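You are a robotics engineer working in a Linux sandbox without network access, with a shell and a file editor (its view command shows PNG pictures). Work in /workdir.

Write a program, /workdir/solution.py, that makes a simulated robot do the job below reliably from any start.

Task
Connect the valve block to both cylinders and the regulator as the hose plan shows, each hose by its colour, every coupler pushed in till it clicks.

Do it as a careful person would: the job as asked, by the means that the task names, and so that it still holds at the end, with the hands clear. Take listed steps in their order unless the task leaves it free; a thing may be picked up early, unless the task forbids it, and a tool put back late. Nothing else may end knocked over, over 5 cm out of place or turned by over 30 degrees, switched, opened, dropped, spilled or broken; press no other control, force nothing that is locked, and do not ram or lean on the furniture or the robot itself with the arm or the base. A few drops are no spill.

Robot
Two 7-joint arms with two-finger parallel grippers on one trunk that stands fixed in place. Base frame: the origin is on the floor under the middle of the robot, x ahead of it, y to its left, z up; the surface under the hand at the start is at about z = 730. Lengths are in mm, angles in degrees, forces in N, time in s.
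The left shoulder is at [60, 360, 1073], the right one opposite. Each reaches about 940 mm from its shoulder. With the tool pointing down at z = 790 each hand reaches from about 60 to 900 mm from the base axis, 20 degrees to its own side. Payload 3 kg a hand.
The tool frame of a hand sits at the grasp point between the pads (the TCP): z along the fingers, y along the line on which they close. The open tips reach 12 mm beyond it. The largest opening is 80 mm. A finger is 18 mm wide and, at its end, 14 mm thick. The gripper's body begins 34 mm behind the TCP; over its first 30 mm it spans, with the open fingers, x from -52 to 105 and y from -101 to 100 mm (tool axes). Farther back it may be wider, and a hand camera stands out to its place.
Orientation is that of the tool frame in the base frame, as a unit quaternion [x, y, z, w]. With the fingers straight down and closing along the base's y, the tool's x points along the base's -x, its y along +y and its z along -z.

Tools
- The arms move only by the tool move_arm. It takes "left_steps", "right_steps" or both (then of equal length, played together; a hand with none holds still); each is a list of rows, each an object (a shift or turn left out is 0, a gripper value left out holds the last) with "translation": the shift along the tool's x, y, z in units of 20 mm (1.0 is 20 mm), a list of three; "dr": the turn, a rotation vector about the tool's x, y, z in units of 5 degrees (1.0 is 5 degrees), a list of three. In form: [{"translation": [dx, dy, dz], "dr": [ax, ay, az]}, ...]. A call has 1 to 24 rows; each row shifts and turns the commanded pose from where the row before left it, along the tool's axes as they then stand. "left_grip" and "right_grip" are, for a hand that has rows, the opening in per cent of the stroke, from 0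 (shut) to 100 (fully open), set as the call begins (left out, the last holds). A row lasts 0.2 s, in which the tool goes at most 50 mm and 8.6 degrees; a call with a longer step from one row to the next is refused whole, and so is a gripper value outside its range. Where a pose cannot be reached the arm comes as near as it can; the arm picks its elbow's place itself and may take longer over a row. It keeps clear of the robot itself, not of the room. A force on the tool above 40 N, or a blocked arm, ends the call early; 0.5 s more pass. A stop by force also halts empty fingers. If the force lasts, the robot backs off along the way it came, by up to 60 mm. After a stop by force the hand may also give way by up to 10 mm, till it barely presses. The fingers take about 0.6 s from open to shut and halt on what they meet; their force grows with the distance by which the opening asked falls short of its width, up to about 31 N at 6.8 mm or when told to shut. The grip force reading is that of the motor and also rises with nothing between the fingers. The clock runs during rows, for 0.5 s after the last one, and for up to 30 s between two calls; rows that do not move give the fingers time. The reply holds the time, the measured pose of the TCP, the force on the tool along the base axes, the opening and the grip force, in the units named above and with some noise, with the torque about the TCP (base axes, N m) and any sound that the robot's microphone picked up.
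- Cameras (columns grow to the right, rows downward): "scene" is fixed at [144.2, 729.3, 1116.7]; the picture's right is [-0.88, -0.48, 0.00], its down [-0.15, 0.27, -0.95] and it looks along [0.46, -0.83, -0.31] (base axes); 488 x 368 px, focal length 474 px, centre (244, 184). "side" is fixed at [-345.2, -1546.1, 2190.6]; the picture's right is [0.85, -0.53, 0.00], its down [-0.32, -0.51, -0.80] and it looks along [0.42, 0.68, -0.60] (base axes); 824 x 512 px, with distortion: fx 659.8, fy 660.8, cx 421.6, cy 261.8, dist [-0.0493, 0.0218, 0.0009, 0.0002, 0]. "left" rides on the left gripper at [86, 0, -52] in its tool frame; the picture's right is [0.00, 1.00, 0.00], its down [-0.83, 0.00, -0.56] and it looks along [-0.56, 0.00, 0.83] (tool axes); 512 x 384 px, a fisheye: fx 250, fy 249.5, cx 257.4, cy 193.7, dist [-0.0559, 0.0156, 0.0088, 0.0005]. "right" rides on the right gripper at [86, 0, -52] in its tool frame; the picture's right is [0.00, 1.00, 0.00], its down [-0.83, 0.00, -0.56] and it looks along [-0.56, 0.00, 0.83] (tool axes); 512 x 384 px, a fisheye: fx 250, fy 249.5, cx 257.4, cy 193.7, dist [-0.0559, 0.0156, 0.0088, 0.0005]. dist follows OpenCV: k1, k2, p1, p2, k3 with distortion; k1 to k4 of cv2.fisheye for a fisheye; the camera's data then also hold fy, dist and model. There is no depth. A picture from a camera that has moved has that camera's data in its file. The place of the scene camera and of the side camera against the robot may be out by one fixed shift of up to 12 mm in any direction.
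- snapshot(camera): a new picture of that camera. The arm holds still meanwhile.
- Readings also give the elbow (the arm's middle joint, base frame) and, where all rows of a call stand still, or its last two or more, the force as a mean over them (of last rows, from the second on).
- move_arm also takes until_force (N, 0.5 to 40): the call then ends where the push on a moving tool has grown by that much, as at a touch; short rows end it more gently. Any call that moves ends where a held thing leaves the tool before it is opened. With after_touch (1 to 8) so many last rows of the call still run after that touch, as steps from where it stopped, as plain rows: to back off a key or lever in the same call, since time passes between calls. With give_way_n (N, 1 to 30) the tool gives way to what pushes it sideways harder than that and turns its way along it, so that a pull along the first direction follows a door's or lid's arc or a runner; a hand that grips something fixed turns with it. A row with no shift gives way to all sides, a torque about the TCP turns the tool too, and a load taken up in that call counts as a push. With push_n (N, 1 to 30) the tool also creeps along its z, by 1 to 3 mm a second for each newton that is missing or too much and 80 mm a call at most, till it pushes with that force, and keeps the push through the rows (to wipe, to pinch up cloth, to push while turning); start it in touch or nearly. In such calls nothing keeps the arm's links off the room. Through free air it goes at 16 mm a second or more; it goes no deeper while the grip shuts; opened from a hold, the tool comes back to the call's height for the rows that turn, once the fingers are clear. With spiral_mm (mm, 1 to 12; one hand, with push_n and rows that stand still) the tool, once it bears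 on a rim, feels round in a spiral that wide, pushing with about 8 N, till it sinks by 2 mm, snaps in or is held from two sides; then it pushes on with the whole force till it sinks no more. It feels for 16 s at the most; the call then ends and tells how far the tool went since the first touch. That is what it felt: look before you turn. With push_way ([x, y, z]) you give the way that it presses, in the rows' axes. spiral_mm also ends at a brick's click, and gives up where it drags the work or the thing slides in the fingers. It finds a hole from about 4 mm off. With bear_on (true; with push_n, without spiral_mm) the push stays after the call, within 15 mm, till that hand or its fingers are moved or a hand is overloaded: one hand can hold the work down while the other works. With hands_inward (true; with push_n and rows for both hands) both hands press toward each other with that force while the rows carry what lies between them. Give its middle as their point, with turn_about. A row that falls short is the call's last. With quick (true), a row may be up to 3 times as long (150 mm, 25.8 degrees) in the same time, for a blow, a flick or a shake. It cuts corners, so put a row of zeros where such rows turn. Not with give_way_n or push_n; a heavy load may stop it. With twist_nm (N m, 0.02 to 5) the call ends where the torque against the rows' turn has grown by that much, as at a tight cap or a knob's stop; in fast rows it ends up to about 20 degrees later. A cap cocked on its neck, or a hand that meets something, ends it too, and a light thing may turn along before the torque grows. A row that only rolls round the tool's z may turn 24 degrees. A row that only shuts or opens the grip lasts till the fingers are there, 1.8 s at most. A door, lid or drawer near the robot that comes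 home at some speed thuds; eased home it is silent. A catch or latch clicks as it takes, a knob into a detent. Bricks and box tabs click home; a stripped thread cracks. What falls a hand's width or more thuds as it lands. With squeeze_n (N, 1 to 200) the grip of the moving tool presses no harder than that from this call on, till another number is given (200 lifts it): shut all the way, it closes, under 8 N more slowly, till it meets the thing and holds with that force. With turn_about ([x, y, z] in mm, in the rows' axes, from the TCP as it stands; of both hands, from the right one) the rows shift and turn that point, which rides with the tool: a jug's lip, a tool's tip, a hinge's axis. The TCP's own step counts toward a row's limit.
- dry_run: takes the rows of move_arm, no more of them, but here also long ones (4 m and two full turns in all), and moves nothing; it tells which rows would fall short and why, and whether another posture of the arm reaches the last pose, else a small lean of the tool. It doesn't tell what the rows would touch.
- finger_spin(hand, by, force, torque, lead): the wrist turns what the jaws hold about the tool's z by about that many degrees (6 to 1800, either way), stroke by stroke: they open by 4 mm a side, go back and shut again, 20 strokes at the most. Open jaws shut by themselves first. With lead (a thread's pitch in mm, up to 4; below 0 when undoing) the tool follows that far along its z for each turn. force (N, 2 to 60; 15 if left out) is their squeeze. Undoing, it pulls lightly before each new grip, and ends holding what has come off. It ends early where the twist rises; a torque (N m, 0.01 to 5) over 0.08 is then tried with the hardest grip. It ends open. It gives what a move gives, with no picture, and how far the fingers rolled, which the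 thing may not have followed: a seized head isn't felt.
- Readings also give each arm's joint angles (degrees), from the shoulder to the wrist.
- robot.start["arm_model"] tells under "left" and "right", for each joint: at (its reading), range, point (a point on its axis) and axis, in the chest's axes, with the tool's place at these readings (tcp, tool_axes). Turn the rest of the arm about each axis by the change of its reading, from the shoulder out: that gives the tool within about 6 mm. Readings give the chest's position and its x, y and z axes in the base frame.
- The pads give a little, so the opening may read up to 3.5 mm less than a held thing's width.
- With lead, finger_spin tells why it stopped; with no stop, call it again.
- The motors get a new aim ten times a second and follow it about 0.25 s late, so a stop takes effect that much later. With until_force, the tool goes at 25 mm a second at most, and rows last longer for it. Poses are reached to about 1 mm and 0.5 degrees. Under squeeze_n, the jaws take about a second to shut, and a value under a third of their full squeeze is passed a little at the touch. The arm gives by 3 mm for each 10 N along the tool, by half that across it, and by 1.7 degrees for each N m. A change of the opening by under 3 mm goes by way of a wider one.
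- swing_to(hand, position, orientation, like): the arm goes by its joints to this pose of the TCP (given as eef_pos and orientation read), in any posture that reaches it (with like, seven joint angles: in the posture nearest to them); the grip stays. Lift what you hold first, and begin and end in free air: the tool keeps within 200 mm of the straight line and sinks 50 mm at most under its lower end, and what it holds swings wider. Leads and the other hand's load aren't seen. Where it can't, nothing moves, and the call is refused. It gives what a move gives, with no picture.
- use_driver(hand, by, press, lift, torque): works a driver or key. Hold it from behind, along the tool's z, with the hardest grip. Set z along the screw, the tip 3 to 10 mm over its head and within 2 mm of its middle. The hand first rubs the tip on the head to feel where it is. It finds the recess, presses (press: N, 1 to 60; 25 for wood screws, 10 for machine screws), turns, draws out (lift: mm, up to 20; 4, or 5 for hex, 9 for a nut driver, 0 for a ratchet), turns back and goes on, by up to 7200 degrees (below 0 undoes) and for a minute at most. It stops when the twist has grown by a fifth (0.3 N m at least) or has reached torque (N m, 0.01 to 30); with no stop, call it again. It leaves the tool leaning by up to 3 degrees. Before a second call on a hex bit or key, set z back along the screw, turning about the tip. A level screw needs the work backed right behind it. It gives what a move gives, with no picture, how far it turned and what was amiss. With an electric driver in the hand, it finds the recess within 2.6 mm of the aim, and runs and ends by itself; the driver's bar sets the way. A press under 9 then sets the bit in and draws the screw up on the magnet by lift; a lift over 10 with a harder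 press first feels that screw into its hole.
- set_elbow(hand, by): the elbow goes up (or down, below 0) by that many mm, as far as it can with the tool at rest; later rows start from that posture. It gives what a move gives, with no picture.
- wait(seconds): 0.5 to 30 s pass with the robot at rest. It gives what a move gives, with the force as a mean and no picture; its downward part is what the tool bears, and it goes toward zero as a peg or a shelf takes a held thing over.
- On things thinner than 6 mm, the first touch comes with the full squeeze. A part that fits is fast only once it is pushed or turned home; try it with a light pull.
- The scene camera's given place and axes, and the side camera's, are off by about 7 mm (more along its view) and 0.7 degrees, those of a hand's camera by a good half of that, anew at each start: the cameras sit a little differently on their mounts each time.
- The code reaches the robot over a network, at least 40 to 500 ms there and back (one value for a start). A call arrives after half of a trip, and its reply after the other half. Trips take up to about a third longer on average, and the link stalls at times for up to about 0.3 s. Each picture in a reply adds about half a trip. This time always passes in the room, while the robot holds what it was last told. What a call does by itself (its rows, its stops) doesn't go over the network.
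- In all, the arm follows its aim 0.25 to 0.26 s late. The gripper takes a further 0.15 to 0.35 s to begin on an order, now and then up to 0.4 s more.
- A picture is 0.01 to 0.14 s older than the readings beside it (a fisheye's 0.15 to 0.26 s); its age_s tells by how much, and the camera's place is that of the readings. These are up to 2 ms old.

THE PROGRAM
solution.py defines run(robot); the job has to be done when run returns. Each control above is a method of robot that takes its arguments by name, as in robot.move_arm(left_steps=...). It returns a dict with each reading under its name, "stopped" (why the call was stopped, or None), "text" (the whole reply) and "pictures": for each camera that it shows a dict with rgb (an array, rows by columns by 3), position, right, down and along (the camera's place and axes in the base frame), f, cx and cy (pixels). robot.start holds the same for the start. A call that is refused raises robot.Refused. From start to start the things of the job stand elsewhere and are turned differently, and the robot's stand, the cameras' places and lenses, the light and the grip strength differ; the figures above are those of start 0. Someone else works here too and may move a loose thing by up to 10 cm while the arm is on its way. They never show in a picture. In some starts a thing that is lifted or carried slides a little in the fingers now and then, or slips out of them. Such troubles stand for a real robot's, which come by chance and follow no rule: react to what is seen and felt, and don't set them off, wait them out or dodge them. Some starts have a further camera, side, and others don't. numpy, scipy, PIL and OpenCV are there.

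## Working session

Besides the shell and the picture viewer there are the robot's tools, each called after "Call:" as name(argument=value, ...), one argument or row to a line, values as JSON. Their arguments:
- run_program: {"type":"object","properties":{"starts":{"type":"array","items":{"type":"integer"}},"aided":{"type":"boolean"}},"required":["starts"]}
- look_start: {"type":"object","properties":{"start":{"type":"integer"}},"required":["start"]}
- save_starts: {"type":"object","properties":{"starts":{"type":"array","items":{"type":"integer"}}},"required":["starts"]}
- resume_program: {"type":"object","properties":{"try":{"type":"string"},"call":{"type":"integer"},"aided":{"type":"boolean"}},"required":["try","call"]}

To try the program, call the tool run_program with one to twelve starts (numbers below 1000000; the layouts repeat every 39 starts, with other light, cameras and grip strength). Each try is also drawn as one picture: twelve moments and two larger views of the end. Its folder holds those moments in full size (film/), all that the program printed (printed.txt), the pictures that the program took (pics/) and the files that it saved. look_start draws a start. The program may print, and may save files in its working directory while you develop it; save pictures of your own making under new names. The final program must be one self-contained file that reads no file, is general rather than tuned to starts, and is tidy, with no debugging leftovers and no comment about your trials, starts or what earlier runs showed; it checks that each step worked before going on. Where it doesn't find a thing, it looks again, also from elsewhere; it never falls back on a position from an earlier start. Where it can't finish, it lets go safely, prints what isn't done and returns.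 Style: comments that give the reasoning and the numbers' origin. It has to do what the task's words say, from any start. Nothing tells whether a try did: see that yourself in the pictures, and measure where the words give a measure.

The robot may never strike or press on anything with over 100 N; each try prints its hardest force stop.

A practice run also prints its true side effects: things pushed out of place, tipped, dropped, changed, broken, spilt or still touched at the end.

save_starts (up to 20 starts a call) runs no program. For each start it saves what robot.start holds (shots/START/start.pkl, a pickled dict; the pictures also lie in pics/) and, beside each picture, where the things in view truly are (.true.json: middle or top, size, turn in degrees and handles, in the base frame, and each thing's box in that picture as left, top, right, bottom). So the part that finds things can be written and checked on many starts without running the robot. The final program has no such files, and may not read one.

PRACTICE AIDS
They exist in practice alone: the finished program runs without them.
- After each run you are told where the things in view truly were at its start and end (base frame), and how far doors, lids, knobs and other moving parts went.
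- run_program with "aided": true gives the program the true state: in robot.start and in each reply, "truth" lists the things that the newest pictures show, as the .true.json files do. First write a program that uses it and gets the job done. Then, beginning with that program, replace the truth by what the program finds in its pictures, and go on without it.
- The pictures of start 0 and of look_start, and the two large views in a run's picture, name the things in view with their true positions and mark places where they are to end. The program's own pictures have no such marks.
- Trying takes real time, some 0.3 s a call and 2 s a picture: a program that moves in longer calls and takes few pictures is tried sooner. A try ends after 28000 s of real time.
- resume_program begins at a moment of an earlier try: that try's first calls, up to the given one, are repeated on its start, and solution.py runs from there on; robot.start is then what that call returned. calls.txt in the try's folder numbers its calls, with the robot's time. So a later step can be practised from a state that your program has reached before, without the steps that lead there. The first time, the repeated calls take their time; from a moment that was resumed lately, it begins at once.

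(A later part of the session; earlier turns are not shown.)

```bash
cd /workdir; ls; ls src dev runs; cat src/a_head.py src/b_arm.py
```

```text
dev
pics
runs
shots
solution.py
src
start0
view
dev:
base.py
cams.pkl
e1.py
e2.py
e3.py
e4.py
e5.py
e6.py
mont.py
obs.pkl
rigs.pkl
sheet.py
t1.py
t2.py
t3.py
t4.py
t5.py
t6.py
t7.py
t8.py

runs:
003_start0
004_start0
005_start0
006_start0
007_start0
008_start0

src:
a_head.py
b_arm.py
c_view.py
d_rig.py
"""Connect the air hoses of a pneumatic rig as its hose plan shows.

The hands' cameras find the row of ports, calibrate themselves on it and read the plan.
Then one loop runs until all ten ports are filled: look at the table, choose one step, look
at its site from close by, do it. A step plugs a coupler, or first makes one free to be
gripped, by raking its hose away from the rail or by shifting it to a clear place.

Lengths are in mm, angles in degrees, forces in N. Nearly all geometry is in the rig frame:
its origin is on the table under the middle valve port, x runs into the ports, y to the
left, z up. A tool pose is (x, y, z, yaw, lean, roll): all angles 0 is fingers down with
the camera on the robot's side, and lean tips the fingers forward.
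"""
from dataclasses import dataclass, field

import cv2
import numpy as np
from scipy import ndimage
from scipy.optimize import least_squares, minimize
from scipy.spatial.transform import Rotation

HANDS = ("left", "right")
COLOURS = ("red", "yellow", "green", "blue", "black")

# The rig's build, measured in rectified close-ups of it.
TABLE_Z = 730.0
PORT_NAMES = ("CLAMP OUT", "CLAMP IN", "1", "2", "3", "4", "P", "FEED OUT", "FEED IN", "AIR")
PORT_Y = np.array([310.0, 190, 80, 40, 0, -40, -80, -170, -290, -405])
PORT_Z = 45.0
PORTS = np.stack([0 * PORT_Y, PORT_Y, 0 * PORT_Y + PORT_Z], -1)
RING_RADII = (5.3, 9.6)
# Solid parts as (x from, x to, y from, y to, z from, z to); gaps between blocks count as solid.
RIG_BOXES = np.array([
    [10, 50, -460, 400, 0, 21],      # rail
    [0, 60, -435, 330, 21, 71],      # cylinders
    [0, 60, -109, 109, 21, 81],      # valve block
    [25, 60, -70, 70, 21, 105],      # solenoids with their buttons
    [0, 60, -435, -373, 21, 96],     # regulator
    [15, 60, -425, -383, 21, 125],   # its knob
    [70, 400, -500, 500, 0, 345],    # wherever the plan may stand
], float)

# A coupler along its axis, from the middle of its coloured hexagon (15 across flats).
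BODY_END, TIP_END, FERRULE_END = 13.0, 26.0, -23.0
BODY_RADIUS, LYING_Z = 8.6, 7.5
HOSE_RADIUS, HOSE_LENGTH = 3.1, 470.0


class Unfinished(Exception):
    """The job cannot go on."""


def rotation(yaw, pitch=0.0, roll=0.0):
    """Axes turned by yaw about z, with x then raised by pitch, then rolled about x."""
    return Rotation.from_euler("ZYX", [yaw, -pitch, roll], degrees=True).as_matrix()


FINGERS_DOWN = np.diag([-1.0, 1.0, -1.0])


def tool_axes(pose):
    return rotation(*pose[3:]) @ FINGERS_DOWN


def tool_pose(point, yaw=0.0, lean=0.0):
    return np.array([*point, yaw, lean, 0.0])


def shifted(pose, x=0.0, y=0.0, z=0.0):
    return pose + [x, y, z, 0, 0, 0]


def heading(yaw):
    return np.stack([np.cos(np.radians(yaw)), np.sin(np.radians(yaw))], -1)


def nearest_angle(angle, near):
    return near + (angle - near + 180) % 360 - 180


def sample(image, uv):
    """Bilinear values of an image at a 2-D array of (column, row) places; 0 outside it."""
    return cv2.remap(image, uv.astype(np.float32), None, cv2.INTER_LINEAR)


def ramp(value, zero, one):
    return np.clip((value - zero) / (one - zero), 0, 1)


# ---------------------------------------------------------------------------- arms

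class Kinematics:
    """The arm's joints, for telling beforehand whether a pose is in reach."""

    def __init__(self, model, start):
        chest, chest_axes = np.array(start["chest position"]), np.array(start["chest axes"]).T
        self.at = np.radians(model["at"])
        self.limits = np.radians(model["range"])
        self.points = chest + np.array(model["point"]) @ chest_axes.T
        self.axes = np.array(model["axis"]) @ chest_axes.T
        self.tcp = chest + chest_axes @ model["tcp"]
        self.tool = chest_axes @ np.array(model["tool_axes"]).T

    def forward(self, joints):
        """The tool's place and axes in the base frame, and the Jacobian."""
        turns = Rotation.from_rotvec(self.axes * (joints - self.at)[:, None]).as_matrix()
        axes, points, total, shift = [], [], np.eye(3), np.zeros(3)
        for axis, point, turn in zip(self.axes, self.points, turns):
            axes.append(total @ axis)
            points.append(total @ point + shift)
            shift = shift + total @ (point - turn @ point)
            total = total @ turn
        tcp = total @ self.tcp + shift
        return tcp, total @ self.tool, np.hstack([np.cross(axes, tcp - points), axes]).T

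    def solve(self, joints, way):
        """Joints at the end of a way of (place, axes), elbow upright; None if out of reach."""
        joints = joints * [1, 1, 0, 1, 1, 1, 1]
        free = [0, 1, 3, 4, 5, 6]
        scale = np.array([1, 1, 1, 300, 300, 300])      # a radian counts as 300 mm
        for place, axes in way + way[-1:] * 6:
            tcp, tool, jacobian = self.forward(joints)
            miss = scale * np.r_[place - tcp, Rotation.from_matrix(axes @ tool.T).as_rotvec()]
            jacobian = scale[:, None] * jacobian[:, free]
            step = np.linalg.solve(jacobian.T @ jacobian + 100 * np.eye(6), jacobian.T @ miss)
            joints[free] += np.clip(step, -0.5, 0.5)
        # The elbow keeps a good bend, as a stretched arm places poorly.
        spare = np.radians([3, 3, 3, 32, 3, 3, 3]), np.radians(3)
        inside = (joints > self.limits[:, 0] + spare[0]) & (joints < self.limits[:, 1] - spare[1])
        return joints if np.linalg.norm(miss) < 1 and inside.all() else None


class Arm:
    """One arm with its gripper and camera, moved by poses in the rig frame."""

    STROKE = 80.0
    CAMERA_PLACE = np.array([86.4, 0.0, -51.8])

    def __init__(self, robot, hand):
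        self.robot, self.hand, self.reply = robot, hand, robot.start
        self.side = 1 if hand == "left" else -1
        self.kinematics = Kinematics(robot.start["arm_model"][hand], robot.start)
        picture = robot.start["pictures"][hand]
        place, axes = self.base_pose()
        self.camera_axes = axes.T @ picture_axes(picture)
        # The TCP reading and the camera's given place disagree by a steady millimetre or so.
        self.offset = picture["position"] - (place + axes @ self.CAMERA_PLACE)
        self.mount_error = np.zeros(6)      # the camera's true seat: shift, rotation vector
        self.table_colour = None
        self.aim = np.zeros(6)
        self.set_rig(np.array([0.0, 0.0, TABLE_Z, 0.0]))

    def set_rig(self, rig):
        """Place the rig frame: (x, y, z, yaw) in the base frame, as this arm sees it."""
        self.rig, self.rig_axes = rig, rotation(rig[3])
        self.aim = self.pose()

    def read(self, name):
        return self.reply[f"{self.hand}_{name}"]

    def base_pose(self):
        return np.array(self.read("eef_pos")), Rotation.from_quat(self.read("orientation")).as_matrix()

    def to_base(self, pose):
        return self.rig[:3] + self.rig_axes @ pose[:3], self.rig_axes @ tool_axes(pose)

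    def pose(self):
        """The measured pose, its yaw counted on from the commanded one."""
        place, axes = self.base_pose()
        turn = Rotation.from_matrix(self.rig_axes.T @ axes @ FINGERS_DOWN)
        yaw, dip, roll = turn.as_euler("ZYX", degrees=True)
        return np.r_[(place - self.rig[:3]) @ self.rig_axes, nearest_angle(yaw, self.aim[3]), -dip, roll]

    def force(self):
        return np.array(self.reply.get(f"{self.hand}_mean force", self.read("force"))) @ self.rig_axes

    def width(self):
        return self.read("gripper_width")

    def joints_for(self, pose):
        start = tool_pose((self.kinematics.tcp - self.rig[:3]) @ self.rig_axes)
        way = [self.to_base(step) for step in np.linspace(start, pose, 7)[1:]]
        return self.kinematics.solve(self.kinematics.at, way)

    def reaches(self, *poses):
        return all(self.joints_for(pose) is not None for pose in poses)

    def call(self, rows, opening=None, **options):
        if opening is not None:
            options[f"{self.hand}_grip"] = 100 * opening / self.STROKE
        self.reply = self.robot.move_arm(**{f"{self.hand}_steps": rows}, **options)
        return self.reply

    def still(self, rows=1, **options):
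        return self.call([{"translation": [0, 0, 0]}] * rows, **options)

    def travel(self, *poses, step=40.0, rest=0, **options):
        """Go through the poses by at most `step` mm a row; False if stopped or fallen short."""
        way = [self.aim]
        for pose in poses:
            change = pose - way[-1]
            count = max(np.linalg.norm(change[:3]) / step, np.abs(change[3:]).sum() / 8.0, 1)
            way.extend(np.linspace(way[-1], pose, int(np.ceil(count)) + 1)[1:])
        way += way[-1:] * rest
        for first in range(0, len(way) - 1, 24):
            part, rows = way[first:first + 25], []
            for before, after in zip(part, part[1:]):
                axes = tool_axes(before)
                turn = Rotation.from_matrix(axes.T @ tool_axes(after)).as_rotvec(degrees=True)
                rows.append({"translation": ((after - before)[:3] @ axes / 20).tolist(),
                             "dr": (turn / 5).tolist()})
            reply = self.call(rows, **options)
            self.aim = part[-1]
            if reply["stopped"] or "out of reach" in reply["text"]:
                self.aim = self.pose()      # the robot has given up the rest of the way
                return False
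        return True

    def go(self, *poses, **options):
        """Travel in free air, and make up for it if the commanded pose has drifted."""
        if not self.travel(*poses, **options):
            return False
        miss = np.abs(self.pose() - self.aim)
        if miss[:3].max() > 4 or miss[3:].max() > 1.2:
            self.aim = self.pose()
            return self.travel(poses[-1], step=10)
        return True

    def settle(self, pose):
        """Trim the commanded pose, as joint friction leaves the tool up to 3 mm off."""
        for _ in range(2):
            miss = (pose - self.pose())[:3]
            if np.linalg.norm(miss) < 1.0:
                break
            self.travel(shifted(self.aim, *(0.7 * miss)))

    def look(self):
        return View(self, self.robot.snapshot(camera=self.hand)["pictures"][self.hand])

    def reset_posture(self):
        """The elbow wanders over many moves, into postures that cost the wrist its range."""
        joints = self.joints_for(self.aim)
        if joints is None or abs(self.read("joint angles")[2]) < 20:
            return
        place, axes = self.to_base(self.aim)
        try:
            self.reply = self.robot.swing_to(
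                hand=self.hand, position=place.tolist(), like=np.degrees(joints).tolist(),
                orientation=Rotation.from_matrix(axes).as_quat().tolist())
        except self.robot.Refused:
            return
        self.aim = self.pose()
```

```bash
cd /workdir; cat src/c_view.py src/d_rig.py dev/e6.py
```

```text
# ---------------------------------------------------------------------------- pictures

def picture_axes(picture):
    axes = np.array([picture["right"], picture["down"], picture["along"]]).T
    return Rotation.from_matrix(axes).as_matrix()


class View:
    """A picture of a hand's fisheye camera, with the means to find rig points in it."""

    FINGER_ROW = 252        # the fingers and the gripper's body fill the rows below
    LENS_RADIUS = 248       # beyond this the picture is black

    def __init__(self, arm, picture):
        self.arm, self.picture = arm, picture
        self.rgb = picture["rgb"].astype(np.float32)
        self.focal = np.array([picture["f"], picture["fy"]])
        self.middle = np.array([picture["cx"], picture["cy"]])
        self.base_axes = picture_axes(picture)
        self.place_camera(arm.rig, arm.mount_error)

    def place_camera(self, rig, mount_error):
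        rig_axes = rotation(rig[3])
        place = self.picture["position"] - self.arm.offset + self.base_axes @ mount_error[:3]
        twist = Rotation.from_rotvec(mount_error[3:], degrees=True).as_matrix()
        self.place = (place - rig[:3]) @ rig_axes
        self.axes = rig_axes.T @ self.base_axes @ twist

    def project(self, points):
        local = (points - self.place) @ self.axes
        across = np.hypot(local[..., 0], local[..., 1]) + 1e-9
        angle = np.arctan2(across, local[..., 2])
        k1, k2, k3, k4 = self.picture["dist"]
        square = angle * angle
        radius = angle * (1 + square * (k1 + square * (k2 + square * (k3 + square * k4))))
        return self.middle + self.focal * local[..., :2] * (radius / across)[..., None]

    def shows(self, uv):
        """Whether these pixels are in the picture and clear of the gripper."""
        return ((uv[..., 1] > 1) & (uv[..., 1] < self.FINGER_ROW)
                & (np.linalg.norm(uv - self.middle, axis=-1) < self.LENS_RADIUS))

    def blueness(self):
        return np.log((self.rgb[..., 2] + 8) / (self.rgb[..., 0] + 8))


# ---------------------------------------------------------------------------- the rig

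def find_rig(views):
    """The rig's rough (x, y, z, yaw), from views whose frame is still the table's; or None.

    Every place at the ports' height is scored for a blue ring on a plain face; the row of
    ten ports is then slid and turned over that map.
    """
    cell = 2.0
    xs, ys = np.arange(500, 900, cell), np.arange(-850, 750, cell)
    x, y = np.meshgrid(xs, ys, indexing="ij")
    points = np.stack([x, y, 0 * x + PORT_Z], -1)
    rings = np.zeros(x.shape, np.float32)
    for view in views:
        blue, uv = view.blueness(), view.project(points)
        left, up = view.project(points + [0, 1, 0]) - uv, view.project(points + [0, 0, 1]) - uv
        spokes = [a * left + b * up for a, b in heading(np.arange(0, 360, 45))]
        ring = np.mean([sample(blue, uv + 7 * spoke) for spoke in spokes], 0)
        face = np.array([sample(blue, uv + 15 * spoke) for spoke in spokes])
        rings = np.maximum(rings, ramp(ring - face.max(0), 0, 0.25) * (np.ptp(face, axis=0) < 0.4))
    rings = ndimage.maximum_filter(rings, 3)
    best, rig = 5.5, None       # more than half of the ten rings must show
    for yaw in np.arange(-20, 20.1, 0.4):
        offsets = np.round(np.outer(PORT_Y, heading(yaw + 90)) / cell).astype(int)
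        score = ndimage.uniform_filter(sum(np.roll(rings, -offset, (0, 1)) for offset in offsets), 3)
        i, j = np.unravel_index(score.argmax(), score.shape)
        if score[i, j] > best:
            best, rig = score[i, j], np.array([xs[i], ys[j], TABLE_Z, yaw])
    return rig


def find_ring(view, port):
    """The pixel at the middle of a port's ring, looked for within 14 mm; or None."""
    cell = 0.4
    span = np.arange(-27, 27.1, cell)
    y, z = np.meshgrid(span, span)
    ray = port - view.place
    if not view.shows(view.project(port + [0, 0, 10])) or ray[0] < 0.35 * np.linalg.norm(ray):
        return None
    patch = sample(view.blueness(), view.project(port + np.stack([0 * y, y, z], -1)))
    radius = np.hypot(y, z)[35:-35, 35:-35]
    ring = ramp(radius, RING_RADII[0] - 0.7, RING_RADII[0] + 0.7)
    ring *= ramp(radius, RING_RADII[1] + 0.7, RING_RADII[1] - 0.7)
    match = cv2.matchTemplate(patch, ring.astype(np.float32), cv2.TM_CCOEFF_NORMED)
    if match.max() < 0.6:
        return None
    row, column = ndimage.center_of_mass(np.maximum(match - 0.93 * match.max(), 0))
    return view.project(port + [0, (column - 35) * cell, (row - 35) * cell])


def calibrate(arm, views):
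    """Fit the rig's pose and the camera's seat to the rings; False if they fit badly."""
    for _ in range(2):      # the second round finds the rings in better rectified patches
        seen = [(view, port, find_ring(view, port)) for view in views for port in PORTS]
        seen = [item for item in seen if item[2] is not None]
        if len(seen) < 16:
            return False

        def misses(values):
            for view in views:
                view.place_camera(values[:4], values[4:])
            pixels = [view.project(port) - uv for view, port, uv in seen]
            # The seat is off by some 4 mm and 0.4 degrees; a ring by some 0.15 px.
            return np.r_[np.ravel(pixels) / 0.15, values[4:7] / 4, values[7:] / 0.5]

        fit = least_squares(misses, np.r_[arm.rig, arm.mount_error], x_scale="jac")
        fit = least_squares(misses, fit.x, loss="cauchy", f_scale=2, x_scale="jac")
        spread = np.median(np.abs(misses(fit.x)))
    print("calib", arm.hand, len(seen), np.round(fit.x, 2), round(spread, 2))
    if spread > 3:
        return False
    arm.mount_error = fit.x[4:]
    arm.set_rig(fit.x[:4])
    return True


def run(robot):
    import pickle, time
    log = []
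    arms = {h: Arm(robot, h) for h in HANDS}
    def look(a, tag):
        r = robot.snapshot(camera=a.hand)
        log.append(dict(tag=tag, hand=a.hand, pic=r['pictures'][a.hand], truth=r.get('truth'), pose=a.pose(), width=a.width()))
        return View(a, r['pictures'][a.hand])
    rig = find_rig([View(a, robot.start['pictures'][h]) for h, a in arms.items()]); print(rig)
    for a in arms.values(): a.set_rig(rig)
    def rest(a): a.go(tool_pose((np.array([420, a.side*470, 1060]) - a.rig[:3]) @ a.rig_axes))
    def park(a):
        a.go(tool_pose([-110, -30 + a.side*260, 280], 0, -20), opening=80); a.reset_posture()
    for a, b in ((arms['left'], arms['right']), (arms['right'], arms['left'])):
        rest(b); s = a.side; y = 60 if s > 0 else -90; vs = []
        a.go(tool_pose([-60, y, 320], 0, 40), rest=1); look(a, 'plan')
        for p, yaw, lean in [((-130, y, 190), 0, 22), ((-70, y + s*150, 120), 0, 22), ((-110, y - s*50, 130), -s*35, 5), ((-70, y + s*60, 110), s*35, 15), ((-50, y - s*20, 100), 0, 15)]:
            ok = a.go(tool_pose(p, yaw, lean), rest=1); vs.append(look(a, 'cal')); print(ok, a.read('joint angles'), np.round(np.degrees(a.joints_for(a.aim))))
        print(calibrate(a, vs)); a.go(shifted(a.aim, -60, 0, 120))
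    for a in arms.values(): park(a)
    T = {}
    for a in arms.values():
        look(a, 'park'); T.update({tuple(x['centre']): x for x in log[-1]['truth'] if 'coupler' in x['name']})
    for a, b in ((arms['left'], arms['right']), (arms['right'], arms['left'])):
        park(b); n = 0
        for x in sorted(T.values(), key=lambda x: (x['name'] != 'black coupler', x['centre'][0])):
            c = (x['centre'] - a.rig[:3]) @ a.rig_axes; yaw = nearest_angle(x['yaw'] + 90, 0)
            if c[1]*a.side < 0 or c[0] > -125 or n >= 2: continue
            g = tool_pose([*(c[:2] - 7.5*heading(yaw)), 14], yaw, 15); top = tool_pose([*(c[:2] + 38*heading(yaw)), 150], yaw, -20)
            if not a.reaches(g, top): print('no reach', c, yaw); continue
            n += 1
            a.go(top, rest=1, opening=26); look(a, 'top'); print(x['name'], a.read('joint angles'), np.round(np.degrees(a.joints_for(a.aim))))
            a.go(shifted(g, z=32), step=30); a.settle(shifted(g, z=32)); look(a, 'hover')
            a.travel(shifted(a.aim, z=-35), step=5, until_force=5); print('down', np.round(a.pose() - g, 1), a.reply['stopped'], a.force())
            a.still(4, opening=0); print('w', a.width()); look(a, 'shut')
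            a.go(shifted(g, z=60), step=20)
            if a.width() > 12:
                yy = [40, -40][n-1] + a.side*40
                a.go(tool_pose([-130, yy, 75], 0, 15), step=30, rest=1); look(a, 'held')
                a.go(tool_pose([-45, yy, 52], 0, 15), step=20, rest=1); look(a, 'held')
                a.go(tool_pose([-130, yy, 75], 0, 15), shifted(g, z=60), step=30); a.go(shifted(g, z=3), step=12)
            a.still(3, opening=26); a.go(shifted(g, z=100))
        park(a)
    for a in arms.values(): look(a, 'park')
    pickle.dump(dict(log=log, start=robot.start, cal={h: (a.rig, a.mount_error) for h, a in arms.items()}), open('log.pkl', 'wb'))
```

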